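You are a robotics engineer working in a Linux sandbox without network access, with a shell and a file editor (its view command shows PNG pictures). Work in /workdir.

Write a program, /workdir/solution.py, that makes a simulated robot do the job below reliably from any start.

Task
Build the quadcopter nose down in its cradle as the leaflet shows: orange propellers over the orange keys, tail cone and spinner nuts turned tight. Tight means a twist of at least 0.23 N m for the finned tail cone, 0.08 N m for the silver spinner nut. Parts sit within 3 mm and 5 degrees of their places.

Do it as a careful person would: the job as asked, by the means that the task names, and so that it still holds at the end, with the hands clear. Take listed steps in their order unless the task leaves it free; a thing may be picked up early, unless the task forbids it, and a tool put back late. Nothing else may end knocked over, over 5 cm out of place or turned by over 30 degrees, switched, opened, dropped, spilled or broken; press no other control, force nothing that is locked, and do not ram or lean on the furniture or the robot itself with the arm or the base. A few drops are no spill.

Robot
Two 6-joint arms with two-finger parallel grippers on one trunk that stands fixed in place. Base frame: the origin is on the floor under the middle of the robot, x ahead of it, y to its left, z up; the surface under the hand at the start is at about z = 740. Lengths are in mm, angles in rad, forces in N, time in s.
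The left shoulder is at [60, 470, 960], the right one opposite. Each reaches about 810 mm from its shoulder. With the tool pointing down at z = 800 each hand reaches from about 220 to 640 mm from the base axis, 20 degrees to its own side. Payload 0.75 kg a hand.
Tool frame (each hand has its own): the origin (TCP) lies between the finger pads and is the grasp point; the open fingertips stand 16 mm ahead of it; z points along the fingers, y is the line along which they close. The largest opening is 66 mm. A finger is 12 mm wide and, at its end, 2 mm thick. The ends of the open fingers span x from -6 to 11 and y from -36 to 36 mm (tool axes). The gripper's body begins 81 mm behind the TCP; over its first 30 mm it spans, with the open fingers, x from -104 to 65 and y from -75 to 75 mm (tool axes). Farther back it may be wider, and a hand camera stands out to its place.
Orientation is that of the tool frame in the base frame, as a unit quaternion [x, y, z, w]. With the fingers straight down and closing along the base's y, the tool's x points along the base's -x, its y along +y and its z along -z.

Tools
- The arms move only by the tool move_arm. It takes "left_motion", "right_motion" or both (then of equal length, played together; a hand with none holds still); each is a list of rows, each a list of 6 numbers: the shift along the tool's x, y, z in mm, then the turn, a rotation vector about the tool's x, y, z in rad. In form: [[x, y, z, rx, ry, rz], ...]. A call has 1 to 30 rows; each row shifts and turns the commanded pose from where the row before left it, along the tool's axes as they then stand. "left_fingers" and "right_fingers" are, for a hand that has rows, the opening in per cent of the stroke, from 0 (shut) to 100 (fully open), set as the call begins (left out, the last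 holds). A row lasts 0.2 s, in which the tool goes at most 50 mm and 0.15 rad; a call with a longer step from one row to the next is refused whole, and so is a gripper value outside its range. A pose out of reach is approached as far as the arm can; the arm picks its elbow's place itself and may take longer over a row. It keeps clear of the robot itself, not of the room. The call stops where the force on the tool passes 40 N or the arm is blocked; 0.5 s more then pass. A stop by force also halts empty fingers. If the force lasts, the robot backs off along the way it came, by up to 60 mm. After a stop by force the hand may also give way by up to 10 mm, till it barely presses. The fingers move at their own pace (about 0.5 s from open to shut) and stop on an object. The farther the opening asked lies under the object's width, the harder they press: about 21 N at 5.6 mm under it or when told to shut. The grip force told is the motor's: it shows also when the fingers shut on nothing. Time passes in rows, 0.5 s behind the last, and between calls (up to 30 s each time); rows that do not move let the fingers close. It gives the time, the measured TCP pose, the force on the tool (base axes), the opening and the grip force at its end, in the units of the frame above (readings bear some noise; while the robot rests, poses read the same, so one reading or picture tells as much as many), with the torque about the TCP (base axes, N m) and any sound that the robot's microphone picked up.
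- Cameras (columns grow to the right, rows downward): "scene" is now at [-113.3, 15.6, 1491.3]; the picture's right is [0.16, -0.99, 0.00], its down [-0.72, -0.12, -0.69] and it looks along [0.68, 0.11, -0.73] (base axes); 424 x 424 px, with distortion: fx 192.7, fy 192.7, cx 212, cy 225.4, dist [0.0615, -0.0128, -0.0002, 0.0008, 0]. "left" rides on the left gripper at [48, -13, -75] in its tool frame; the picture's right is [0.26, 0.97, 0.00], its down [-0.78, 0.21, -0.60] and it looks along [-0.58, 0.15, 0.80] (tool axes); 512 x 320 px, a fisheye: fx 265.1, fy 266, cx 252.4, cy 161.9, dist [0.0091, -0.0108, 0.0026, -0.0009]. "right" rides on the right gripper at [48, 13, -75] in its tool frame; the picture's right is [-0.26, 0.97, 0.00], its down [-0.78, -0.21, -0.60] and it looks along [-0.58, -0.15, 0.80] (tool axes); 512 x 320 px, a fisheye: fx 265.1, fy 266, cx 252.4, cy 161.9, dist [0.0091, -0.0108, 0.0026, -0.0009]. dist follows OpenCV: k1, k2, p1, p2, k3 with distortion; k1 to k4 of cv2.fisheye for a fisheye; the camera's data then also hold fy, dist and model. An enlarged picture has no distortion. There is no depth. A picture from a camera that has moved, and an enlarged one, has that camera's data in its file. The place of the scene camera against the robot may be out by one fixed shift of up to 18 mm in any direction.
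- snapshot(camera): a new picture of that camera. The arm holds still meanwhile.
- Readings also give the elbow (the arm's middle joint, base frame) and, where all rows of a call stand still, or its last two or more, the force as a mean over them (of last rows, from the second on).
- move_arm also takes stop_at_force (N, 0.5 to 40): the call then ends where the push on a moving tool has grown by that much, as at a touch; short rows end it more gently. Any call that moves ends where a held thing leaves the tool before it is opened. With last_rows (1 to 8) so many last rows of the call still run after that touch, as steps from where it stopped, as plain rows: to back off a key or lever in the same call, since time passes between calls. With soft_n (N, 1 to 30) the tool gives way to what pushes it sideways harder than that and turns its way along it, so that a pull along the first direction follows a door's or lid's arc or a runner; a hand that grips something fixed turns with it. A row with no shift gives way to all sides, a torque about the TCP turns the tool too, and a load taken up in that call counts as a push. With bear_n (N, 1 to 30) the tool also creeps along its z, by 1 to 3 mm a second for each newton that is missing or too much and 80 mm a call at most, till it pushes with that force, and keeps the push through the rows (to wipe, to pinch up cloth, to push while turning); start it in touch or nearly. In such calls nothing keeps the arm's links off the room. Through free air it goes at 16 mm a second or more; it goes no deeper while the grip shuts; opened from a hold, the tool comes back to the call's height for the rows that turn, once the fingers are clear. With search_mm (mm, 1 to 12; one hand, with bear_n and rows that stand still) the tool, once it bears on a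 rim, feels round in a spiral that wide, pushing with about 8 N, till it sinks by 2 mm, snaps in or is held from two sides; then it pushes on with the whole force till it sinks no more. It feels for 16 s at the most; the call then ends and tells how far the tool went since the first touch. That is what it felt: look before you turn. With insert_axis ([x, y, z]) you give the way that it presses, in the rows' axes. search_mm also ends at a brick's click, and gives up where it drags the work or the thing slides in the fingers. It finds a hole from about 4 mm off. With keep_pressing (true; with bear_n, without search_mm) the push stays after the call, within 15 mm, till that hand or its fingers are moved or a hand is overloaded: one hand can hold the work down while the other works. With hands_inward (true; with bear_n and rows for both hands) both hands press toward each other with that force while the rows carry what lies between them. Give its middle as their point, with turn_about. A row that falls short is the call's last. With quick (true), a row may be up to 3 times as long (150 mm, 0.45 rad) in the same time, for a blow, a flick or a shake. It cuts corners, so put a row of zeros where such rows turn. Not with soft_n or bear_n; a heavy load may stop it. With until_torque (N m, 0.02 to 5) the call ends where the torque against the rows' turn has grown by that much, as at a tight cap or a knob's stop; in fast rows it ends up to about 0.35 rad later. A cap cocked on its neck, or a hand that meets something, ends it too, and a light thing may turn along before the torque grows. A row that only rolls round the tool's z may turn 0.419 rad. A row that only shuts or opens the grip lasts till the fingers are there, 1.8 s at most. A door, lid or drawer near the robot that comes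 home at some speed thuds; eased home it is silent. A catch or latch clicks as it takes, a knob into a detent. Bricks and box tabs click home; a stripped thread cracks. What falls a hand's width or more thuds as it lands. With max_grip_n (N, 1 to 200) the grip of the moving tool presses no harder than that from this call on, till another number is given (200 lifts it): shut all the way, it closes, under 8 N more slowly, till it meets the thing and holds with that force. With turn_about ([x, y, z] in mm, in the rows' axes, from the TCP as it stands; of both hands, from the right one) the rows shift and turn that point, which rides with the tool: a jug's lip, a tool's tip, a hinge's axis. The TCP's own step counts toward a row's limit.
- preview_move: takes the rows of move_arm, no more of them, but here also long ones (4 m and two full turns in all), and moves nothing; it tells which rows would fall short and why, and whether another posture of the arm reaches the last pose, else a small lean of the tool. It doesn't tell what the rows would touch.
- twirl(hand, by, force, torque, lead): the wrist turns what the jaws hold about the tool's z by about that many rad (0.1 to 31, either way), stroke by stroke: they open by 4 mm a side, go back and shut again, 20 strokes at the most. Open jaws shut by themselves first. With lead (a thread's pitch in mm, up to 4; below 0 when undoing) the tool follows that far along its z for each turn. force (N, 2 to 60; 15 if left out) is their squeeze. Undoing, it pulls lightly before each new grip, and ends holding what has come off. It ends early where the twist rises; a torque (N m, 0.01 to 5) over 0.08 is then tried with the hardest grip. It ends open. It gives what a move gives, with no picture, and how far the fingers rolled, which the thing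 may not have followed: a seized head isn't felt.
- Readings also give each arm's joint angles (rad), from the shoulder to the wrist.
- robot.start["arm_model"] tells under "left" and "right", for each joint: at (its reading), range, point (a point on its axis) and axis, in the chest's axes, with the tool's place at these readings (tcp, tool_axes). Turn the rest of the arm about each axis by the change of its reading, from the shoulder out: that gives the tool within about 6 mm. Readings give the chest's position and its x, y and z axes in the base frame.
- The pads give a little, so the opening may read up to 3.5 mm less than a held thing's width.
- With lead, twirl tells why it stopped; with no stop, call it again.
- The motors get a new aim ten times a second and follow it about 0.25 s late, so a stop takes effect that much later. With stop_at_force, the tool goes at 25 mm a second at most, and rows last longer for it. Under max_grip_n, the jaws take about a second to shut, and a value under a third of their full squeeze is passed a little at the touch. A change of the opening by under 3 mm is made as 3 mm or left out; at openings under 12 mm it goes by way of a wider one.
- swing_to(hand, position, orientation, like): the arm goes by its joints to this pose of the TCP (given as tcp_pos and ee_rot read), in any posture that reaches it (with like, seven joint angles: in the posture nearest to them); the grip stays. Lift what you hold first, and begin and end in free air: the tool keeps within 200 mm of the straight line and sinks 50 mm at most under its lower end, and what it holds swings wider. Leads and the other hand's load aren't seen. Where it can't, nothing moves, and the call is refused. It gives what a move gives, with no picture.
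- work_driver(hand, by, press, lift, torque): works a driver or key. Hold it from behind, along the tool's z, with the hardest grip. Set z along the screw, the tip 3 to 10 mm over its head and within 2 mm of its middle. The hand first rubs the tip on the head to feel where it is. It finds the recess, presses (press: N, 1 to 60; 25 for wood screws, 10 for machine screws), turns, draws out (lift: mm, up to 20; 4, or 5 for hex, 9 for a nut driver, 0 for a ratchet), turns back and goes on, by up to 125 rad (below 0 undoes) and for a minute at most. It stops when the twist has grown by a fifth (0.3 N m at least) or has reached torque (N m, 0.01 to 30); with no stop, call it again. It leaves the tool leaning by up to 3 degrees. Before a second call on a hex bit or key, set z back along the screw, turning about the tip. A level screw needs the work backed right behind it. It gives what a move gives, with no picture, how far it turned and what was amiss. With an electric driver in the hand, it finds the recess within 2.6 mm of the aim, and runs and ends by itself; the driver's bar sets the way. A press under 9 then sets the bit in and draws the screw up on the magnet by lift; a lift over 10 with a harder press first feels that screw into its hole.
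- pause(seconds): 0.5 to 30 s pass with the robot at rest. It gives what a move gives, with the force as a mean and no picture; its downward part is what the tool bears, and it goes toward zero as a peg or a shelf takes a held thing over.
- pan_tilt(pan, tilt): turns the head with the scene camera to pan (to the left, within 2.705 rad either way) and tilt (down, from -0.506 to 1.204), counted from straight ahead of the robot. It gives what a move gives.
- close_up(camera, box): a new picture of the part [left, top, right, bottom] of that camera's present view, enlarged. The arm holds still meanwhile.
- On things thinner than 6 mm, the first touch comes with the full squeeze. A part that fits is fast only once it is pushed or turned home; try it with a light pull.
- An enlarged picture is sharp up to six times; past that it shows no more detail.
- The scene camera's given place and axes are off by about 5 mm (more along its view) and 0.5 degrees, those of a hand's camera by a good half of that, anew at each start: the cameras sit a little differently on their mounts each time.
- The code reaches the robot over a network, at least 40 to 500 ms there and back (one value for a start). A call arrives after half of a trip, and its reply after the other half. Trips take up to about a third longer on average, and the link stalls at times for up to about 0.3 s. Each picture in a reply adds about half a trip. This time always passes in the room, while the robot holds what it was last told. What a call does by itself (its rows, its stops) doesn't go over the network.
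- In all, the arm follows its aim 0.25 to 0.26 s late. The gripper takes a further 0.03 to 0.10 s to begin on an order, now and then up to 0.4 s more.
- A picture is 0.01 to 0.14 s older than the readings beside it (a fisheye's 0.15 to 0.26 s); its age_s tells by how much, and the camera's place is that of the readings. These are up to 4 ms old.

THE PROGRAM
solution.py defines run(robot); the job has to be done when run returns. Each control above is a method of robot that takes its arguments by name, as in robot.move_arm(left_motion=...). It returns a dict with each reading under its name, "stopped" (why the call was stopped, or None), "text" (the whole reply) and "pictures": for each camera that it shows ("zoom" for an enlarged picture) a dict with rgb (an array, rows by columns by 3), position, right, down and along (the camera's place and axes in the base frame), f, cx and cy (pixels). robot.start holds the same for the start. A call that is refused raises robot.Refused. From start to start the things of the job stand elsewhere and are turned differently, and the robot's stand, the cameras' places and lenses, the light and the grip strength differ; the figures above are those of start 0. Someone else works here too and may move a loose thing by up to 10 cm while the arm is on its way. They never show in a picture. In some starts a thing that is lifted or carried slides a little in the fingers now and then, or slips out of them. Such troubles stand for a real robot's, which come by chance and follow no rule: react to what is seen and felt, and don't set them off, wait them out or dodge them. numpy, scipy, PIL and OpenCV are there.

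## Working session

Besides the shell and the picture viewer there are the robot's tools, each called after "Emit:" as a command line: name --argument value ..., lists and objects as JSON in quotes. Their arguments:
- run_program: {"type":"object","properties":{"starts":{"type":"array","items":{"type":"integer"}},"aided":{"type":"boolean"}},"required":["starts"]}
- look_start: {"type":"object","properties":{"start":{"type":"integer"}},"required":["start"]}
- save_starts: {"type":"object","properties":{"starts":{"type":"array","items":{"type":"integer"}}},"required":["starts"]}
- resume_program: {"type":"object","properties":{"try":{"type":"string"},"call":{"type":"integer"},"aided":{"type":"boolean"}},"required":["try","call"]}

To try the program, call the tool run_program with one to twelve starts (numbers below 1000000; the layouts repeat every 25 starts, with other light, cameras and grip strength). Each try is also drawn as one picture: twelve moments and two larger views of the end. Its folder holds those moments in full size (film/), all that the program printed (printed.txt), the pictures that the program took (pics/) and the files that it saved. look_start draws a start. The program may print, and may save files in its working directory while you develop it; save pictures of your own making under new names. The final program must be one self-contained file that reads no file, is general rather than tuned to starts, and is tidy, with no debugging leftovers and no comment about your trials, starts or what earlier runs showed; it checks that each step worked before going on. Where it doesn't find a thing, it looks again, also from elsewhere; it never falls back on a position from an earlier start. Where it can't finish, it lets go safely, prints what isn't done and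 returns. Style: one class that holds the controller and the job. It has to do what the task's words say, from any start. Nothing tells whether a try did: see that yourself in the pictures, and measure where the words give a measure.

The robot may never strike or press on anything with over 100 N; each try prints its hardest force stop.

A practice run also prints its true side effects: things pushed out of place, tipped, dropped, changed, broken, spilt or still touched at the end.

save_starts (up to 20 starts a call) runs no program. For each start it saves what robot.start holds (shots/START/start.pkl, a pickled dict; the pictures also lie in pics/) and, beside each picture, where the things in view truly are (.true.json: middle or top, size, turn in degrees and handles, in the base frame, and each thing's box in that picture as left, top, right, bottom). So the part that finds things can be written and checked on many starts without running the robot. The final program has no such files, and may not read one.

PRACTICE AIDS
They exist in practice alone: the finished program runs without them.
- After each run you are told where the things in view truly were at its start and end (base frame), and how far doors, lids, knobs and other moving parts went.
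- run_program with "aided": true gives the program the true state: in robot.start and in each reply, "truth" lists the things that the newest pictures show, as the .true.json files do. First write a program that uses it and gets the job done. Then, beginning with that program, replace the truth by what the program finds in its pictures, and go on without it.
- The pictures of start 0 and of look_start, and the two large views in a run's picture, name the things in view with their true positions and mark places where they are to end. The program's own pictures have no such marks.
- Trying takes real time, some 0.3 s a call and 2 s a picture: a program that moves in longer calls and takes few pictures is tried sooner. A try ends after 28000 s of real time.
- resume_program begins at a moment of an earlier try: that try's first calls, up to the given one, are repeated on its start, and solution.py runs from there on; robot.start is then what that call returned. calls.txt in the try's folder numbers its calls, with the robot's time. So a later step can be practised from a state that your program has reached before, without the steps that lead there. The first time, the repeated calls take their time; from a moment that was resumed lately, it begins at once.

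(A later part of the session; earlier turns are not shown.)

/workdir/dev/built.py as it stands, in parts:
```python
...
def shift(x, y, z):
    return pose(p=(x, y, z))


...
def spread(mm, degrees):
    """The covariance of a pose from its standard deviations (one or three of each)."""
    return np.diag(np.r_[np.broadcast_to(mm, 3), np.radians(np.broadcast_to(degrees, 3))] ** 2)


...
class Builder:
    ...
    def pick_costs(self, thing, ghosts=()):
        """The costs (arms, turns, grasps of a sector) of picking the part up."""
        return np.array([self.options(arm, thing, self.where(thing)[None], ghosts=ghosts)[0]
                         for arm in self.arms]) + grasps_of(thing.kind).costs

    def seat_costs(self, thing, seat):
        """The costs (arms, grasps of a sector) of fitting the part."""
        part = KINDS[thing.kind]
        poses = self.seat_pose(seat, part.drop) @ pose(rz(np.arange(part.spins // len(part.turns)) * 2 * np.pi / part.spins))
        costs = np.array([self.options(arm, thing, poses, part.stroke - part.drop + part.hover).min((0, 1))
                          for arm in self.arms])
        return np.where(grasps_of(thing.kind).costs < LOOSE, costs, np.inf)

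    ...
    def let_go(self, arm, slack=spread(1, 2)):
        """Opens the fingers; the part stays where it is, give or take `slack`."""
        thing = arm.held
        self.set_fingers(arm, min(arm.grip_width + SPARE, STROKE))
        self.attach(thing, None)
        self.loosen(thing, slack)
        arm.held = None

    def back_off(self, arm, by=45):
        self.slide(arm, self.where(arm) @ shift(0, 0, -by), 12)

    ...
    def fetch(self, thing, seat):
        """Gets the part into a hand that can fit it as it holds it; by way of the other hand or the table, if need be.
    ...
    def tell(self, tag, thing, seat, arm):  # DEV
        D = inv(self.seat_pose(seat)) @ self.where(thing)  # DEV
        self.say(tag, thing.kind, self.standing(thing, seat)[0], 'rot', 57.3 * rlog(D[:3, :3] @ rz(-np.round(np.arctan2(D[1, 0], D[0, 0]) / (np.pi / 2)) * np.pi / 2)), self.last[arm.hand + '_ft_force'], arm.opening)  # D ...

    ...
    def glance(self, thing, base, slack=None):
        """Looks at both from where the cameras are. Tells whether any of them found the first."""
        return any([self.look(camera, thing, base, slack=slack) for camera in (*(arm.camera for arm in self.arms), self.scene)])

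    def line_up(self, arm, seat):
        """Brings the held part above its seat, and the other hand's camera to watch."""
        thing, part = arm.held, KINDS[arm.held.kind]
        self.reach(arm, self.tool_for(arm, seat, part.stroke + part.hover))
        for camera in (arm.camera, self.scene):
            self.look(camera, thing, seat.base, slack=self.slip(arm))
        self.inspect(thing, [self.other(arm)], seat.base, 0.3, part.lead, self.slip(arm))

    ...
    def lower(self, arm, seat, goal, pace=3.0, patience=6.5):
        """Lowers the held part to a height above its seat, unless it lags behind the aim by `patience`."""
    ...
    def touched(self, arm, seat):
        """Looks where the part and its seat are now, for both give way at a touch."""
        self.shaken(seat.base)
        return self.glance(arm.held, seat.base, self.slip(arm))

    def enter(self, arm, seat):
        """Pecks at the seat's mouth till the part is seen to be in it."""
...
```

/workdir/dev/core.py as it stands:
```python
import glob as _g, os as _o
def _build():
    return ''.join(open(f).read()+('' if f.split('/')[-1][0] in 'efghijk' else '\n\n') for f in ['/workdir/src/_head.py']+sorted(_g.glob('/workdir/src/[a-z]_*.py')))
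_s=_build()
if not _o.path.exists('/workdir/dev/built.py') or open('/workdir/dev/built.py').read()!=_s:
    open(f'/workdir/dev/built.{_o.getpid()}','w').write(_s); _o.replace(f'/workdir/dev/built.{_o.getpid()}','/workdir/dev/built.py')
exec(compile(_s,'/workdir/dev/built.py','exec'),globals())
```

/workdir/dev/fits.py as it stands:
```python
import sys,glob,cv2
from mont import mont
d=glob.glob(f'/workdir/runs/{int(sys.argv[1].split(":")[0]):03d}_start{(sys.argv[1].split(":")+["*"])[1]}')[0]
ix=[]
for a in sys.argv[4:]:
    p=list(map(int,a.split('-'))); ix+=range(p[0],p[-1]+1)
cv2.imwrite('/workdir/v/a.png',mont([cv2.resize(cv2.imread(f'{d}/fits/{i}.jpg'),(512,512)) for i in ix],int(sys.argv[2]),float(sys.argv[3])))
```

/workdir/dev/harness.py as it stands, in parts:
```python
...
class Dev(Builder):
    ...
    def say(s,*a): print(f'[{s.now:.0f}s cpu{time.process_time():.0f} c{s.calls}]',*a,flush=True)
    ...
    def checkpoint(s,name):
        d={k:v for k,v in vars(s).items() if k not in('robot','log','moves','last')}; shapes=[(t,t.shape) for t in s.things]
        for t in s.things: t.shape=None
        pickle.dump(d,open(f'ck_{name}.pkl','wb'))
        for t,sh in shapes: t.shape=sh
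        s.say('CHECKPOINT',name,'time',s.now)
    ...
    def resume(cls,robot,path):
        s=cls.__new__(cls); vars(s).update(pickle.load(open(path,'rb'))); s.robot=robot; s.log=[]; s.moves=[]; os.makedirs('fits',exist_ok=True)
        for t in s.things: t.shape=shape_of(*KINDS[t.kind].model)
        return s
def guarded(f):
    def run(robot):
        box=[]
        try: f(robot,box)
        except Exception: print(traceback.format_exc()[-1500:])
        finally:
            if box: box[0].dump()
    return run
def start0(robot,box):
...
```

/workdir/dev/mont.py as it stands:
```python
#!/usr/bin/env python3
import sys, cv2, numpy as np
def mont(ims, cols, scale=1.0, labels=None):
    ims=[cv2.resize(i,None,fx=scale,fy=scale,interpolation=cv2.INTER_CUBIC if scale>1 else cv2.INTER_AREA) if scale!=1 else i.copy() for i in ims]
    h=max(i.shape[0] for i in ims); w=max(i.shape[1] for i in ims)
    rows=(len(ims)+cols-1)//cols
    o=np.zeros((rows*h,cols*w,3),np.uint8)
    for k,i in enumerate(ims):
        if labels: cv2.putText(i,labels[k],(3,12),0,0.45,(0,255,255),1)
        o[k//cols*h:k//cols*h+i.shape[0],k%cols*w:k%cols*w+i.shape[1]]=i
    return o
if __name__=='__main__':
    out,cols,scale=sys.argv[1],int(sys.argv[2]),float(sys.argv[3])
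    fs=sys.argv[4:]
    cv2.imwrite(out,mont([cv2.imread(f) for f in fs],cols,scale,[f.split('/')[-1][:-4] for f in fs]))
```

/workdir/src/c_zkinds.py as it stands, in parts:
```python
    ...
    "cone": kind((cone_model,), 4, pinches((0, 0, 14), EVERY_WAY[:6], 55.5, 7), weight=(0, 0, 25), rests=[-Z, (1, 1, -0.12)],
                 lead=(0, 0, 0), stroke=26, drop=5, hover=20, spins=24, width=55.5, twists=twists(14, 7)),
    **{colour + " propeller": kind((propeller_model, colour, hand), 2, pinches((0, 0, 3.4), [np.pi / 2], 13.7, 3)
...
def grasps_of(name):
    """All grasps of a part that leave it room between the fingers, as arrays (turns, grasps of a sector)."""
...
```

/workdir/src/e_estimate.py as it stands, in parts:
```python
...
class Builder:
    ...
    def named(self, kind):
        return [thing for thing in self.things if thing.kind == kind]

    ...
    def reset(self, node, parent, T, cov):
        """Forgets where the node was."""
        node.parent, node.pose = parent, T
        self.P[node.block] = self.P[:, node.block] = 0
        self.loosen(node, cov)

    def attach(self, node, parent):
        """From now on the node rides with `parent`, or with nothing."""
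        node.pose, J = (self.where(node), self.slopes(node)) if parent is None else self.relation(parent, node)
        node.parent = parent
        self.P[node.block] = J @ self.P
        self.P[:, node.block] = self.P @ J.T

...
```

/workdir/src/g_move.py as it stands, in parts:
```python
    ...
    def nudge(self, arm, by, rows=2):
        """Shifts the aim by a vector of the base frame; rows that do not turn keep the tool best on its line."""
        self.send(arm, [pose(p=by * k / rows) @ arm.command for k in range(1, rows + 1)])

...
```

Emit:
resume_program --try "016_start0" --call 85 --aided true

```text
start 0: the program ran to its end; ended at 217 s after 55 calls; force stops 0; side effects: none; picture: runs/033_start0/film.png
truly, at the start (base frame, mm): keyed fuselage middle [483.0, -61.0, 832.0], turned -90.0 degrees; green slim pack middle [548.0, 71.0, 770.0], turned 57.0 degrees; round controller middle [372.0, 56.0, 753.0], turned -172.0 degrees; motor wing middle [306.0, 296.0, 775.0], turned -82.0 degrees; orange propeller middle [353.0, -62.0, 761.0], turned -70.0 degrees; motor wing middle [594.0, 470.0, 777.0], turned 45.0 degrees; white propeller middle [354.0, -169.0, 761.0], turned -70.0 degrees; motor wing middle [513.0, 271.0, 775.0], turned -178.0 degrees; orange propeller middle [403.0, -62.0, 761.0], turned -70.0 degrees; motor wing middle [542.0, 173.0, 775.0], turned 101.0 degrees; white propeller middle [404.0, -169.0, 761.0], turned -70.0 degrees; finned tail cone middle [676.0, -133.0, 775.0], turned -110.0 degrees; silver spinner nut middle [599.0, -335.0, 749.0], turned -121.0 degrees; silver spinner nut middle [319.0, 125.0, 749.0], turned -112.0 degrees; silver spinner nut middle [400.0, -314.0, 749.0], turned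 31.0 degrees; silver spinner nut middle [413.0, -254.0, 755.0], turned -63.0 degrees
truly, at the end (base frame, mm): keyed fuselage middle [440.0, 150.0, 838.0], turned 90.0 degrees; green slim pack middle [440.0, 150.0, 885.0], turned 0.0 degrees; round controller middle [372.0, 56.0, 753.0], turned -172.0 degrees; motor wing middle [306.0, 296.0, 775.0], turned -82.0 degrees; orange propeller middle [353.0, -62.0, 761.0], turned -70.0 degrees; motor wing middle [594.0, 470.0, 777.0], turned 45.0 degrees; white propeller middle [354.0, -169.0, 761.0], turned -70.0 degrees; motor wing middle [513.0, 271.0, 775.0], turned -178.0 degrees; orange propeller middle [403.0, -62.0, 761.0], turned -70.0 degrees; motor wing middle [542.0, 173.0, 775.0], turned 101.0 degrees; white propeller middle [404.0, -169.0, 761.0], turned -70.0 degrees; finned tail cone middle [676.0, -133.0, 775.0], turned -110.0 degrees; silver spinner nut middle [599.0, -335.0, 749.0], turned -121.0 degrees; silver spinner nut middle [319.0, 125.0, 749.0], turned -112.0 degrees; silver spinner nut middle [400.0, -314.0, 749.0], turned 31.0 degrees; silver spinner nut middle [413.0, -254.0, 755.0], turned -63.0 degrees
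[('fuselage', None), ('leaflet', None)] None None
[160s cpu1 c85] pick_for pack [0.38 1.74] [0.09 1.45] [0.7  3.37]
[173s cpu1 c93] grip pack width 30.4 28.9 [-1.02 -0.27 -0.68  0.16 -0.27  0.1 ]
[175s cpu1 c96] fetch left 0.30000020881287415 False
[ 0.  0. 56.] [-0.01 -0.26 -0.97]
[200s cpu3 c117]    land pack [ 0.36  0.47 75.22] rot [0.09 0.09 0.16] [3.6, -2.5, -0.3] 28.9
[201s cpu3 c118]    lower 2.8 pack [ 0.86 -0.2  75.05] rot [-0.06 -0.08  0.09] [3.5, -1.9, 0.0] 28.9
[202s cpu3 c119]    lower 2.4 pack [ 1.49 -0.2  71.87] rot [-0.05 -0.27 -0.06] [3.9, -3.2, -0.8] 28.9
[203s cpu3 c120]    lower 0.0 pack [ 0.03  0.76 65.32] rot [ 0.12 -0.11 -0.11] [4.5, -2.0, 0.5] 28.9
[204s cpu3 c121]    lower 2.0 pack [ 0.13  0.66 65.33] rot [ 0.12 -0.11 -0.11] [3.6, -1.3, -0.6] 28.9
[205s cpu3 c122]    lower 3.5 pack [ 1.   -0.14 65.06] rot [-0.05 -0.26 -0.01] [4.2, -2.5, -0.2] 28.9
[206s cpu3 c123]    lower 1.5 pack [ 0.41  0.46 61.34] rot [-0.04 -0.26 -0.02] [3.8, -1.8, -0.3] 28.9
[206s cpu3 c128] peck pack [ 0.18  0.43 61.57] rot [-0.02 -0.4   0.04] [3.8, -1.8, -0.3] 28.9
[208s cpu3 c129]    lower 4.6 pack [ 0.65 -0.13 58.19] rot [-0.26 -0.83  0.08] [2.6, -1.2, -0.3] 28.9
[210s cpu3 c130]    lower 1.5 pack [-0.98  1.53 47.53] rot [-0.08 -0.66  0.1 ] [3.3, -2.8, 0.5] 28.9
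[211s cpu3 c131]    lower 6.2 pack [-0.33  0.72 44.38] rot [-0.24 -1.04 -0.28] [1.8, -1.0, 0.0] 28.9
[213s cpu3 c132]    lower 7.9 pack [-0.42  0.89 38.71] rot [-0.31 -1.29 -0.27] [0.7, 0.0, 0.0] 28.9
[213s cpu4 c137] low pack [ 0.04  0.33 38.35] rot [-0.23 -0.93 -0.25] [0.7, 0.0, 0.0] 28.9
[213s cpu4 c137] CHECKPOINT pack_in time 212.7
[216s cpu4 c139] [{'name': 'keyed fuselage', 'centre': [440.0, 150.0, 838.0], 'size': [66.0, 56.0, 172.0], 'yaw': 90.0, 'tilt': 0, 'foot_top_z': [752.0, 924.0]}, {'name': 'green slim pack', 'centre': [440.0, 150.0, 885.0], 'size': [30.0, 30.0, 61.0], 'yaw': 0.0, 'tilt': 0, 'foot_top_z': [854.0, 915.0]}]
[216s cpu4 c140] CHECKPOINT pack time 216.4
```

```bash
cd /workdir; cat > solution.py <<'E'
import sys; sys.path.insert(0,'/workdir/dev')
from harness import *
@guarded
def run(robot,box):
    b=Dev.resume(robot,'/workdir/runs/033_start0/ck_pack.pkl'); box.append(b); L,R=b.arms; b.verbose=0; b.keep=0
    def truth(arm,*ks):
        b.calls+=1; return [(t['centre'],t['yaw'],t['tilt'],t['foot_top_z']) for t in robot.close_up(camera=arm.hand,box=[100,0,420,320])['truth'] if any(k in t['name'] for k in ks)]
    f=b.named('fuselage')[0]; b.reset(b.named('pack')[0],f,shift(0,0,-70),spread(.3,.5)); p=b.named('controller')[0]
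    seat=SimpleNamespace(base=f,pose=shift(0,0,-8.3))
    arm,seat=b.fetch(p,seat); print(arm.contact,inv(p.pose)[:3,2])
    b.line_up(arm,seat); b.enter(arm,seat); b.say(truth(arm,'contr')); b.lower(arm,seat,-3,2); b.touched(arm,seat); b.tell('low',p,seat,arm); b.say(truth(arm,'contr'))
    b.seat=seat; b.checkpoint('controller_in')
    for k in range(6): b.nudge(arm,-3*Z); b.tell('push',p,seat,arm); b.say(truth(arm,'contr'))
    b.nudge(arm,18*Z,4); b.touched(arm,seat); b.tell('low',p,seat,arm)
    b.let_go(arm); b.back_off(arm); b.say(truth(arm,'contr','fuse')); b.glance(p,f); b.tell('end',p,seat,arm)
    b.checkpoint('controller')
E
```

```text
(no output)
```

Emit:
resume_program --try "033_start0" --call 140 --aided true

```text
start 0: the program ran to its end; ended at 275 s after 79 calls; force stops 0; side effects: none; picture: runs/034_start0/film.png
truly, at the start (base frame, mm): keyed fuselage middle [483.0, -61.0, 832.0], turned -90.0 degrees; green slim pack middle [548.0, 71.0, 770.0], turned 57.0 degrees; round controller middle [372.0, 56.0, 753.0], turned -172.0 degrees; motor wing middle [306.0, 296.0, 775.0], turned -82.0 degrees; orange propeller middle [353.0, -62.0, 761.0], turned -70.0 degrees; motor wing middle [594.0, 470.0, 777.0], turned 45.0 degrees; white propeller middle [354.0, -169.0, 761.0], turned -70.0 degrees; motor wing middle [513.0, 271.0, 775.0], turned -178.0 degrees; orange propeller middle [403.0, -62.0, 761.0], turned -70.0 degrees; motor wing middle [542.0, 173.0, 775.0], turned 101.0 degrees; white propeller middle [404.0, -169.0, 761.0], turned -70.0 degrees; finned tail cone middle [676.0, -133.0, 775.0], turned -110.0 degrees; silver spinner nut middle [599.0, -335.0, 749.0], turned -121.0 degrees; silver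 spinner nut middle [319.0, 125.0, 749.0], turned -112.0 degrees; silver spinner nut middle [400.0, -314.0, 749.0], turned 31.0 degrees; silver spinner nut middle [413.0, -254.0, 755.0], turned -63.0 degrees
truly, at the end (base frame, mm): keyed fuselage middle [440.0, 150.0, 838.0], turned 90.0 degrees; green slim pack middle [440.0, 150.0, 885.0], turned 0.0 degrees; round controller middle [439.0, 150.0, 929.0], turned -91.0 degrees; motor wing middle [306.0, 296.0, 775.0], turned -82.0 degrees; orange propeller middle [353.0, -62.0, 761.0], turned -70.0 degrees; motor wing middle [594.0, 470.0, 777.0], turned 45.0 degrees; white propeller middle [354.0, -169.0, 761.0], turned -70.0 degrees; motor wing middle [513.0, 271.0, 775.0], turned -178.0 degrees; orange propeller middle [403.0, -62.0, 761.0], turned -70.0 degrees; motor wing middle [542.0, 173.0, 775.0], turned 101.0 degrees; white propeller middle [404.0, -169.0, 761.0], turned -70.0 degrees; finned tail cone middle [676.0, -133.0, 775.0], turned -110.0 degrees; silver spinner nut middle [599.0, -335.0, 749.0], turned -121.0 degrees; silver spinner nut middle [319.0, 125.0, 749.0], turned -112.0 degrees; silver spinner nut middle [400.0, -314.0, 749.0], turned 31.0 degrees; silver spinner nut middle [413.0, -254.0, 755.0], turned -63.0 degrees
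2s cpu2 c171]    lower 0.0 controller [0.03 0.18 7.1 ] rot [-0.03  0.15  0.09] [1.2, -0.9, 0.2] 26.9
[253s cpu2 c172]    lower 0.0 controller [-0.3  -0.48  3.  ] rot [-0.14  0.04 -0.04] [1.0, -1.0, 1.3] 26.9
[253s cpu3 c178] peck controller [-0.43 -0.44  3.18] rot [ 0.03  0.17 -0.04] [1.0, -1.0, 1.3] 26.9
[253s cpu3 c179] [([440.0, 150.0, 931.0], -90.0, 1, [917.0, 945.0])]
[256s cpu3 c180]    lower 0.0 controller [-0.61 -0.66  0.47] rot [ 0.02  0.1  -0.1 ] [0.9, -0.8, 3.7] 26.9
[257s cpu3 c181]    lower 2.0 controller [-0.4  -0.4   0.48] rot [ 0.14  0.1  -0.1 ] [1.3, -1.3, 7.7] 26.9
[258s cpu3 c182]    lower 3.7 controller [-0.24 -0.13  0.39] rot [ 0.25 -0.02 -0.11] [0.8, -0.5, 10.8] 26.9
[258s cpu3 c183]    lower 5.3 controller [-0.26  0.09  0.31] rot [ 0.48 -0.13  0.  ] [2.5, -2.0, 10.9] 26.9
[259s cpu3 c184]    lower 6.8 controller [-0.34  0.12  0.34] rot [ 0.71 -0.36 -0.12] [2.0, -0.6, 11.7] 26.9
[259s cpu4 c190] low controller [-0.12 -0.21  0.69] rot [ 0.64 -0.29 -0.17] [2.0, -0.6, 11.7] 26.9
[259s cpu4 c191] [([440.0, 149.0, 929.0], -90.0, 0, [915.0, 942.0])]
[259s cpu4 c191] CHECKPOINT controller_in time 259.2
[262s cpu4 c192] push controller [-0.36 -0.03  0.45] rot [ 0.73 -0.44 -0.05] [1.2, 0.1, 13.1] 26.9
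[262s cpu4 c193] [([440.0, 149.0, 929.0], -90.0, 0, [915.0, 942.0])]
[263s cpu4 c194] push controller [-0.    0.43  0.36] rot [ 0.85 -0.55 -0.16] [0.8, 1.7, 16.1] 26.9
[263s cpu4 c195] [([441.0, 149.0, 929.0], -90.0, 0, [915.0, 942.0])]
[264s cpu4 c196] push controller [-0.12  0.88  0.31] rot [ 1.31 -0.66 -0.18] [0.0, 2.0, 17.7] 26.9
[264s cpu4 c197] [([441.0, 149.0, 929.0], -90.0, 0, [915.0, 942.0])]
[266s cpu4 c198] push controller [0.04 1.14 0.33] rot [ 1.42 -0.78 -0.18] [-1.7, 2.7, 19.3] 26.9
[266s cpu4 c199] [([441.0, 149.0, 929.0], -90.0, 0, [915.0, 942.0])]
[267s cpu4 c200] push controller [0.67 2.26 0.27] rot [ 1.65 -1.01 -0.19] [-1.8, 3.0, 21.4] 26.9
[267s cpu4 c201] [([442.0, 149.0, 929.0], -90.0, 1, [915.0, 942.0])]
[268s cpu4 c202] push controller [0.71 2.61 0.12] rot [ 2.11 -1.23 -0.2 ] [-1.8, 2.8, 24.0] 27.2
[268s cpu4 c203] [([442.0, 149.0, 929.0], -90.0, 1, [915.0, 942.0])]
[270s cpu4 c210] low controller [0.18 0.09 0.9 ] rot [-0.72  0.38  0.23] [-0.9, 1.3, 6.6] 26.9
[273s cpu4 c213] [([440.0, 150.0, 838.0], 90.0, 0, [752.0, 924.0]), ([439.0, 150.0, 929.0], -91.0, 0, [915.0, 942.0])]
[273s cpu5 c219] end controller [-0.08 -0.81  0.54] rot [ 0.03 -0.02 -0.25] [-0.4, 0.2, -2.4] 39.1
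[273s cpu5 c219] CHECKPOINT controller time 273.4
```

```bash
cd /workdir; head -c 2500 runs/$(ls runs | tail -1)/printed.txt | cut -c1-200
```

```text
[216s cpu1 c140] pick_for controller [0.21 0.37] [0.06 1.03] [0.27  inf]
[229s cpu1 c147] grip controller width 27.6 26.9 [-0.27 -0.46  0.11 -0.34 -0.1  -0.21]
[231s cpu1 c149] fetch left 0.06815370163344335 False
[ 0.  0. 20.] [-0.01  0.   -1.  ]
[246s cpu2 c165]    land controller [ 0.34 -0.68 11.93] rot [-0.02  0.04 -0.02] [0.1, -1.0, 1.6] 26.9
[248s cpu2 c167]    land controller [-0.77  1.03 11.96] rot [-0.13 -0.07 -0.01] [0.1, 0.5, 0.9] 26.9
[250s cpu2 c169]    land controller [-0.44  0.04 13.6 ] rot [0.09 0.04 0.1 ] [0.6, -0.6, 1.0] 26.9
[251s cpu2 c170]    lower 0.3 controller [-0.02  0.14 10.91] rot [0.09 0.03 0.09] [-0.4, 0.8, 1.2] 26.9
[252s cpu2 c171]    lower 0.0 controller [0.03 0.18 7.1 ] rot [-0.03  0.15  0.09] [1.2, -0.9, 0.2] 26.9
[253s cpu2 c172]    lower 0.0 controller [-0.3  -0.48  3.  ] rot [-0.14  0.04 -0.04] [1.0, -1.0, 1.3] 26.9
[253s cpu3 c178] peck controller [-0.43 -0.44  3.18] rot [ 0.03  0.17 -0.04] [1.0, -1.0, 1.3] 26.9
[253s cpu3 c179] [([440.0, 150.0, 931.0], -90.0, 1, [917.0, 945.0])]
[256s cpu3 c180]    lower 0.0 controller [-0.61 -0.66  0.47] rot [ 0.02  0.1  -0.1 ] [0.9, -0.8, 3.7] 26.9
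[257s cpu3 c181]    lower 2.0 controller [-0.4  -0.4   0.48] rot [ 0.14  0.1  -0.1 ] [1.3, -1.3, 7.7] 26.9
[258s cpu3 c182]    lower 3.7 controller [-0.24 -0.13  0.39] rot [ 0.25 -0.02 -0.11] [0.8, -0.5, 10.8] 26.9
[258s cpu3 c183]    lower 5.3 controller [-0.26  0.09  0.31] rot [ 0.48 -0.13  0.  ] [2.5, -2.0, 10.9] 26.9
[259s cpu3 c184]    lower 6.8 controller [-0.34  0.12  0.34] rot [ 0.71 -0.36 -0.12] [2.0, -0.6, 11.7] 26.9
[259s cpu4 c190] low controller [-0.12 -0.21  0.69] rot [ 0.64 -0.29 -0.17] [2.0, -0.6, 11.7] 26.9
[259s cpu4 c191] [([440.0, 149.0, 929.0], -90.0, 0, [915.0, 942.0])]
[259s cpu4 c191] CHECKPOINT controller_in time 259.2
[262s cpu4 c192] push controller [-0.36 -0.03  0.45] rot [ 0.73 -0.44 -0.05] [1.2, 0.1, 13.1] 26.9
[262s cpu4 c193] [([440.0, 149.0, 929.0], -90.0, 0, [915.0, 942.0])]
[263s cpu4 c194] push controller [-0.    0.43  0.36] rot [ 0.85 -0.55 -0.16] [0.8, 1.7, 16.1] 26.9
[263s cpu4 c195] [([441.0, 149.0, 929.0], -90.0, 0, [915.0, 942.0])]
[264s cpu4 c196] push controller [-0.12  0.88  0.31] rot [ 1.31 -0.66 -0.18] [0.0, 2.0, 17.7] 26.9
[264s cpu4 c197] [([441.0, 149.0, 929.0], -90.0, 0, [915.0, 942.0])]
[266s cpu4 c198] push controller [0.04 1.14 0.33] rot [ 1.42 -0.78 -0.18] [-1.7, 2.7, 19.3] 26.9
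[266s cpu4 c199] [([441.0, 149.0, 929.0], -90.0, 0, [915.0, 942.0])]
[267s cpu4 c200] push controller [0.67
```

```bash
cd /workdir; sed -i 's/lead=(0, 0, 0), stroke=26, drop=5/lead=(0, 0, 0), stroke=17.5, drop=3/' src/c_zkinds.py; cat > solution.py <<'E'
import sys; sys.path.insert(0,'/workdir/dev')
from harness import *
@guarded
def run(robot,box):
    b=Dev.resume(robot,'/workdir/runs/034_start0/ck_controller.pkl'); box.append(b); L,R=b.arms; b.verbose=0; b.keep=1
    def truth(arm,*ks):
        b.calls+=1; return [(t['centre'],t['yaw'],t['tilt'],t['foot_top_z']) for t in robot.close_up(camera=arm.hand,box=[100,0,420,320])['truth'] if any(k in t['name'] for k in ks)]
    f=b.named('fuselage')[0]; b.attach(b.named('controller')[0],f); p=b.named('cone')[0]
    seat=SimpleNamespace(base=f,pose=shift(0,0,0))
    arm,seat=b.fetch(p,seat); print(arm.contact,inv(p.pose)[:3,2])
    b.line_up(arm,seat); b.enter(arm,seat); b.say(truth(arm,'cone')); b.lower(arm,seat,-3,3); b.touched(arm,seat); b.tell('low',p,seat,arm); b.say(truth(arm,'cone'))
    b.seat=seat; b.checkpoint('cone_in')
E
```

```text
(no output)
```

Emit:
resume_program --try "034_start0" --call 219 --aided true

```text
start 0: the program ran to its end; ended at 330 s after 28 calls; force stops 0; side effects: tq tail is still touched; picture: runs/035_start0/film.png
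truly, at the start (base frame, mm): keyed fuselage middle [483.0, -61.0, 832.0], turned -90.0 degrees; green slim pack middle [548.0, 71.0, 770.0], turned 57.0 degrees; round controller middle [372.0, 56.0, 753.0], turned -172.0 degrees; motor wing middle [306.0, 296.0, 775.0], turned -82.0 degrees; orange propeller middle [353.0, -62.0, 761.0], turned -70.0 degrees; motor wing middle [594.0, 470.0, 777.0], turned 45.0 degrees; white propeller middle [354.0, -169.0, 761.0], turned -70.0 degrees; motor wing middle [513.0, 271.0, 775.0], turned -178.0 degrees; orange propeller middle [403.0, -62.0, 761.0], turned -70.0 degrees; motor wing middle [542.0, 173.0, 775.0], turned 101.0 degrees; white propeller middle [404.0, -169.0, 761.0], turned -70.0 degrees; finned tail cone middle [676.0, -133.0, 775.0], turned -110.0 degrees; silver spinner nut middle [599.0, -335.0, 749.0], turned -121.0 degrees; silver spinner nut middle [319.0, 125.0, 749.0], turned -112.0 degrees; silver spinner nut middle [400.0, -314.0, 749.0], turned 31.0 degrees; silver spinner nut middle [413.0, -254.0, 755.0], turned -63.0 degrees
truly, at the end (base frame, mm): keyed fuselage middle [440.0, 150.0, 838.0], turned 90.0 degrees; green slim pack middle [440.0, 150.0, 885.0], turned 0.0 degrees; round controller middle [439.0, 150.0, 929.0], turned -91.0 degrees; motor wing middle [306.0, 296.0, 775.0], turned -82.0 degrees; orange propeller middle [353.0, -62.0, 761.0], turned -70.0 degrees; motor wing middle [594.0, 470.0, 777.0], turned 45.0 degrees; white propeller middle [354.0, -169.0, 761.0], turned -70.0 degrees; motor wing middle [513.0, 271.0, 775.0], turned -178.0 degrees; orange propeller middle [403.0, -62.0, 761.0], turned -70.0 degrees; motor wing middle [542.0, 173.0, 775.0], turned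 101.0 degrees; white propeller middle [404.0, -169.0, 761.0], turned -70.0 degrees; finned tail cone middle [300.0, 101.0, 1090.0], turned 17.0 degrees; silver spinner nut middle [319.0, 125.0, 749.0], turned -112.0 degrees; silver spinner nut middle [400.0, -314.0, 749.0], turned 31.0 degrees; silver spinner nut middle [413.0, -254.0, 755.0], turned -63.0 degrees; craft parts holder middle [384.0, -137.0, 752.0], turned -90.0 degrees
[273s cpu1 c219] pick_for cone [ inf 1.12] [0.01 0.53] [ inf 6.53]
[288s cpu2 c227] grip cone width 55.5 53.0 [-0.86 -0.61 -0.71 -0.04 -0.02  0.04]
[290s cpu2 c229] fetch right inf False
[290s cpu2 c229]   swap 3.39567808556955 relay inf
[313s cpu3 c239] grip cone width 55.5 54.7 [ 0.94 -0.29  0.21 -0.2   0.11  0.05]
[315s cpu3 c243] fetch left inf False
[315s cpu3 c243]   swap 3.5079457721421887 relay inf
Traceback (most recent call last):
  File "/workdir/dev/harness.py", line 64, in run
    try: f(robot,box)
         ~^^^^^^^^^^^
  File "solution.py", line 10, in run
    arm,seat=b.fetch(p,seat); print(arm.contact,inv(p.pose)[:3,2])
             ~~~~~~~^^^^^^^^
  File "/workdir/dev/built.py", line 1562, in fetch
    self.hand_over(arm, swap)
    ~~~~~~~~~~~~~~^^^^^^^^^^^
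  File "/workdir/dev/built.py", line 1504, in hand_over
    self.grip(taker, thing, plan.turn, plan.number)
    ~~~~~~~~~^^^^^^^^^^^^^^^^^^^^^^^^^^^^^^^^^^^^^^
  File "/workdir/dev/built.py", line 1438, in grip
    self.reach(arm, planned @ shift(0, 0, -45), min(width + SPARE, STROKE))
    ~~~~~~~~~~^^^^^^^^^^^^^^^^^^^^^^^^^^^^^^^^^^^^^^^^^^^^^^^^^^^^^^^^^^^^^
  File "/workdir/dev/built.py", line 1430, in reach
    raise Setback(f"the {arm.hand} arm finds no way")
RuntimeError: the right arm finds no way
```

```bash
cd /workdir; head -c 1500 runs/$(ls runs | tail -1)/printed.txt | cut -c1-200
```

```text
[273s cpu1 c219] pick_for cone [ inf 1.12] [0.01 0.53] [ inf 6.53]
[288s cpu2 c227] grip cone width 55.5 53.0 [-0.86 -0.61 -0.71 -0.04 -0.02  0.04]
[290s cpu2 c229] fetch right inf False
[290s cpu2 c229]   swap 3.39567808556955 relay inf
[313s cpu3 c239] grip cone width 55.5 54.7 [ 0.94 -0.29  0.21 -0.2   0.11  0.05]
[315s cpu3 c243] fetch left inf False
[315s cpu3 c243]   swap 3.5079457721421887 relay inf
Traceback (most recent call last):
  File "/workdir/dev/harness.py", line 64, in run
    try: f(robot,box)
         ~^^^^^^^^^^^
  File "solution.py", line 10, in run
    arm,seat=b.fetch(p,seat); print(arm.contact,inv(p.pose)[:3,2])
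             ~~~~~~~^^^^^^^^
  File "/workdir/dev/built.py", line 1562, in fetch
    self.hand_over(arm, swap)
    ~~~~~~~~~~~~~~^^^^^^^^^^^
  File "/workdir/dev/built.py", line 1504, in hand_over
    self.grip(taker, thing, plan.turn, plan.number)
    ~~~~~~~~~^^^^^^^^^^^^^^^^^^^^^^^^^^^^^^^^^^^^^^
  File "/workdir/dev/built.py", line 1438, in grip
    self.reach(arm, planned @ shift(0, 0, -45), min(width + SPARE, STROKE))
    ~~~~~~~~~~^^^^^^^^^^^^^^^^^^^^^^^^^^^^^^^^^^^^^^^^^^^^^^^^^^^^^^^^^^^^^
  File "/workdir/dev/built.py", line 1430, in reach
    raise Setback(f"the {arm.hand} arm finds no way")
RuntimeError: the right arm finds no way
```

```bash
cd /workdir/dev; export OPENBLAS_NUM_THREADS=1; python - <<'E'
s=open('harness.py').read()
s=s.replace("        except Exception: print(traceback.format_exc()[-1500:])\n","        except Exception:\n            print(traceback.format_exc()[-900:])\n            if box: box[0].checkpoint('fail')\n")
open('harness.py','w').write(s)
E
cat > t17.py <<'E'
from harness import *
os.chdir('/tmp')
b=Dev.resume(None,'/workdir/runs/034_start0/ck_controller.pkl'); L,R=b.arms
f=b.named('fuselage')[0]; p=b.named('cone')[0]; seat=SimpleNamespace(base=f,pose=shift(0,0,0))
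fin=b.seat_costs(p,seat); g=grasps_of('cone'); pk=b.pick_costs(p).min(1)
for n in range(len(g.widths)): print(n,g.poses[0,n,:3,2],g.poses[0,n,:3,1],fin[:,n],pk[:,n])
E
python t17.py; cd ..; python dev/fits.py 35 4 0.55 $(ls runs/035_start0/fits | sed 's/.jpg//' | sort -n | tail -12 | tr '\n' ' ')
```

```text
0 [0. 0. 1.] [1. 0. 0.] [inf inf] [inf inf]
1 [ 0.   -0.26  0.97] [1. 0. 0.] [inf inf] [inf inf]
2 [ 0.   -0.5   0.87] [1. 0. 0.] [inf inf] [inf inf]
3 [ 0.   -0.71  0.71] [1. 0. 0.] [inf inf] [inf inf]
4 [ 0.   -0.87  0.5 ] [1. 0. 0.] [inf inf] [inf inf]
5 [ 0.   -0.97  0.26] [1. 0. 0.] [1.68 1.94] [inf inf]
6 [ 0. -1.  0.] [1. 0. 0.] [1.05 1.24] [inf inf]
7 [ 0.   -0.97 -0.26] [1. 0. 0.] [0.83 0.9 ] [inf inf]
8 [ 0.   -0.87 -0.5 ] [1. 0. 0.] [0.64 0.53] [inf inf]
9 [ 0.   -0.71 -0.71] [1. 0. 0.] [0.42  inf] [inf inf]
10 [-0.    0.71 -0.71] [1. 0. 0.] [0.42  inf] [inf inf]
11 [-0.    0.87 -0.5 ] [1. 0. 0.] [0.58 0.64] [inf inf]
12 [-0.    0.97 -0.26] [1. 0. 0.] [0.75 0.86] [inf inf]
13 [-0.  1. -0.] [1. 0. 0.] [0.94 1.1 ] [inf inf]
14 [-0.    0.97  0.26] [1. 0. 0.] [1.14 1.73] [inf inf]
15 [-0.    0.87  0.5 ] [1. 0. 0.] [1.62  inf] [inf inf]
16 [-0.    0.71  0.71] [1. 0. 0.] [inf inf] [inf inf]
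17 [-0.    0.5   0.87] [1. 0. 0.] [inf inf] [inf inf]
18 [-0.    0.26  0.97] [1. 0. 0.] [inf inf] [inf inf]
19 [0. 0. 1.] [0.97 0.26 0.  ] [inf inf] [inf inf]
20 [ 0.07 -0.25  0.97] [0.97 0.26 0.  ] [inf inf] [inf inf]
21 [ 0.13 -0.48  0.87] [0.97 0.26 0.  ] [inf inf] [inf inf]
22 [ 0.18 -0.68  0.71] [0.97 0.26 0.  ] [inf inf] [inf inf]
23 [ 0.22 -0.84  0.5 ] [0.97 0.26 0.  ] [inf inf] [inf inf]
24 [ 0.25 -0.93  0.26] [0.97 0.26 0.  ] [1.68 1.94] [inf inf]
25 [ 0.26 -0.97  0.  ] [0.97 0.26 0.  ] [1.05 1.24] [inf inf]
26 [ 0.25 -0.93 -0.26] [0.97 0.26 0.  ] [0.83 0.9 ] [inf inf]
27 [-0.22  0.84 -0.5 ] [0.97 0.26 0.  ] [0.58 0.64] [inf inf]
28 [-0.25  0.93 -0.26] [0.97 0.26 0.  ] [0.75 0.86] [inf inf]
29 [-0.26  0.97 -0.  ] [0.97 0.26 0.  ] [0.94 1.1 ] [inf inf]
30 [-0.25  0.93  0.26] [0.97 0.26 0.  ] [1.14 1.73] [inf inf]
31 [-0.22  0.84  0.5 ] [0.97 0.26 0.  ] [1.62  inf] [inf inf]
32 [-0.18  0.68  0.71] [0.97 0.26 0.  ] [inf inf] [inf inf]
33 [-0.13  0.48  0.87] [0.97 0.26 0.  ] [inf inf] [inf inf]
34 [-0.07  0.25  0.97] [0.97 0.26 0.  ] [inf inf] [inf inf]
35 [0. 0. 1.] [0.87 0.5  0.  ] [inf inf] [inf inf]
36 [ 0.13 -0.22  0.97] [0.87 0.5  0.  ] [inf inf] [inf inf]
37 [ 0.25 -0.43  0.87] [0.87 0.5  0.  ] [inf inf] [inf inf]
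38 [ 0.35 -0.61  0.71] [0.87 0.5  0.  ] [inf inf] [inf inf]
39 [ 0.43 -0.75  0.5 ] [0.87 0.5  0.  ] [inf inf] [inf inf]
40 [ 0.48 -0.84  0.26] [0.87 0.5  0.  ] [1.68 1.94] [inf inf]
41 [ 0.5  -0.87  0.  ] [0.87 0.5  0.  ] [1.05 1.24] [inf inf]
42 [ 0.48 -0.84 -0.26] [0.87 0.5  0.  ] [0.83 0.9 ] [inf inf]
43 [-0.48  0.84 -0.26] [0.87 0.5  0.  ] [0.75 0.86] [inf inf]
44 [-0.5   0.87 -0.  ] [0.87 0.5  0.  ] [0.94 1.1 ] [inf inf]
45 [-0.48  0.84  0.26] [0.87 0.5  0.  ] [1.14 1.73] [inf inf]
46 [-0.43  0.75  0.5 ] [0.87 0.5  0.  ] [1.62  inf] [inf inf]
47 [-0.35  0.61  0.71] [0.87 0.5  0.  ] [inf inf] [inf inf]
48 [-0.25  0.43  0.87] [0.87 0.5  0.  ] [inf inf] [inf inf]
49 [-0.13  0.22  0.97] [0.87 0.5  0.  ] [inf inf] [inf inf]
50 [0. 0. 1.] [0.71 0.71 0.  ] [inf inf] [inf inf]
51 [ 0.18 -0.18  0.97] [0.71 0.71 0.  ] [inf inf] [inf inf]
52 [ 0.35 -0.35  0.87] [0.71 0.71 0.  ] [inf inf] [inf inf]
53 [ 0.5  -0.5   0.71] [0.71 0.71 0.  ] [inf inf] [inf inf]
54 [ 0.61 -0.61  0.5 ] [0.71 0.71 0.  ] [inf inf] [inf inf]
55 [ 0.68 -0.68  0.26] [0.71 0.71 0.  ] [1.68 1.94] [inf inf]
56 [ 0.71 -0.71  0.  ] [0.71 0.71 0.  ] [1.05 1.24] [inf inf]
57 [ 0.68 -0.68 -0.26] [0.71 0.71 0.  ] [0.83 0.9 ] [inf inf]
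58 [ 0.61 -0.61 -0.5 ] [0.71 0.71 0.  ] [0.64 0.53] [inf inf]
59 [ 0.5  -0.5  -0.71] [0.71 0.71 0.  ] [0.42  inf] [ inf 1.07]
60 [ 0.35 -0.35 -0.87] [0.71 0.71 0.  ] [0.13  inf] [inf inf]
61 [ 0.18 -0.18 -0.97] [0.71 0.71 0.  ] [0.04  inf] [inf inf]
62 [ 0. -0. -1.] [0.71 0.71 0.  ] [0.01  inf] [inf inf]
63 [-0.18  0.18 -0.97] [0.71 0.71 0.  ] [0.15  inf] [inf inf]
64 [-0.35  0.35 -0.87] [0.71 0.71 0.  ] [0.27  inf] [inf inf]
65 [-0.5   0.5  -0.71] [0.71 0.71 0.  ] [0.42  inf] [inf inf]
66 [-0.61  0.61 -0.5 ] [0.71 0.71 0.  ] [0.58 0.64] [inf inf]
67 [-0.68  0.68 -0.26] [0.71 0.71 0.  ] [0.75 0.86] [inf inf]
68 [-0.71  0.71 -0.  ] [0.71 0.71 0.  ] [0.94 1.1 ] [inf inf]
69 [-0.68  0.68  0.26] [0.71 0.71 0.  ] [1.14 1.73] [inf inf]
70 [-0.61  0.61  0.5 ] [0.71 0.71 0.  ] [1.62  inf] [inf inf]
71 [-0.5   0.5   0.71] [0.71 0.71 0.  ] [inf inf] [inf inf]
72 [-0.35  0.35  0.87] [0.71 0.71 0.  ] [inf inf] [inf inf]
73 [-0.18  0.18  0.97] [0.71 0.71 0.  ] [inf inf] [inf inf]
74 [0. 0. 1.] [0.5  0.87 0.  ] [inf inf] [inf inf]
75 [ 0.22 -0.13  0.97] [0.5  0.87 0.  ] [inf inf] [inf inf]
76 [ 0.43 -0.25  0.87] [0.5  0.87 0.  ] [inf inf] [inf inf]
77 [ 0.61 -0.35  0.71] [0.5  0.87 0.  ] [inf inf] [inf inf]
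78 [ 0.75 -0.43  0.5 ] [0.5  0.87 0.  ] [inf inf] [inf inf]
79 [ 0.84 -0.48  0.26] [0.5  0.87 0.  ] [1.68 1.94] [inf inf]
80 [ 0.87 -0.5   0.  ] [0.5  0.87 0.  ] [1.05 1.24] [inf inf]
81 [ 0.84 -0.48 -0.26] [0.5  0.87 0.  ] [0.83 0.9 ] [inf inf]
82 [-0.84  0.48 -0.26] [0.5  0.87 0.  ] [0.75 0.86] [inf inf]
83 [-0.87  0.5  -0.  ] [0.5  0.87 0.  ] [0.94 1.1 ] [inf inf]
84 [-0.84  0.48  0.26] [0.5  0.87 0.  ] [1.14 1.73] [inf inf]
85 [-0.75  0.43  0.5 ] [0.5  0.87 0.  ] [1.62  inf] [inf inf]
86 [-0.61  0.35  0.71] [0.5  0.87 0.  ] [inf inf] [inf inf]
87 [-0.43  0.25  0.87] [0.5  0.87 0.  ] [inf inf] [inf inf]
88 [-0.22  0.13  0.97] [0.5  0.87 0.  ] [inf inf] [inf inf]
89 [0. 0. 1.] [0.26 0.97 0.  ] [inf inf] [inf inf]
90 [ 0.25 -0.07  0.97] [0.26 0.97 0.  ] [inf inf] [inf inf]
91 [ 0.48 -0.13  0.87] [0.26 0.97 0.  ] [inf inf] [inf inf]
92 [ 0.68 -0.18  0.71] [0.26 0.97 0.  ] [inf inf] [inf inf]
93 [ 0.84 -0.22  0.5 ] [0.26 0.97 0.  ] [inf inf] [inf inf]
94 [ 0.93 -0.25  0.26] [0.26 0.97 0.  ] [1.68 1.94] [inf inf]
95 [ 0.97 -0.26  0.  ] [0.26 0.97 0.  ] [1.05 1.24] [inf inf]
96 [ 0.93 -0.25 -0.26] [0.26 0.97 0.  ] [0.83 0.9 ] [inf inf]
97 [-0.84  0.22 -0.5 ] [0.26 0.97 0.  ] [0.58 0.64] [inf inf]
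98 [-0.93  0.25 -0.26] [0.26 0.97 0.  ] [0.75 0.86] [inf inf]
99 [-0.97  0.26 -0.  ] [0.26 0.97 0.  ] [0.94 1.1 ] [inf inf]
100 [-0.93  0.25  0.26] [0.26 0.97 0.  ] [1.14 1.73] [inf inf]
101 [-0.84  0.22  0.5 ] [0.26 0.97 0.  ] [1.62  inf] [inf inf]
102 [-0.68  0.18  0.71] [0.26 0.97 0.  ] [inf inf] [inf inf]
103 [-0.48  0.13  0.87] [0.26 0.97 0.  ] [inf inf] [inf inf]
104 [-0.25  0.07  0.97] [0.26 0.97 0.  ] [inf inf] [inf inf]
```

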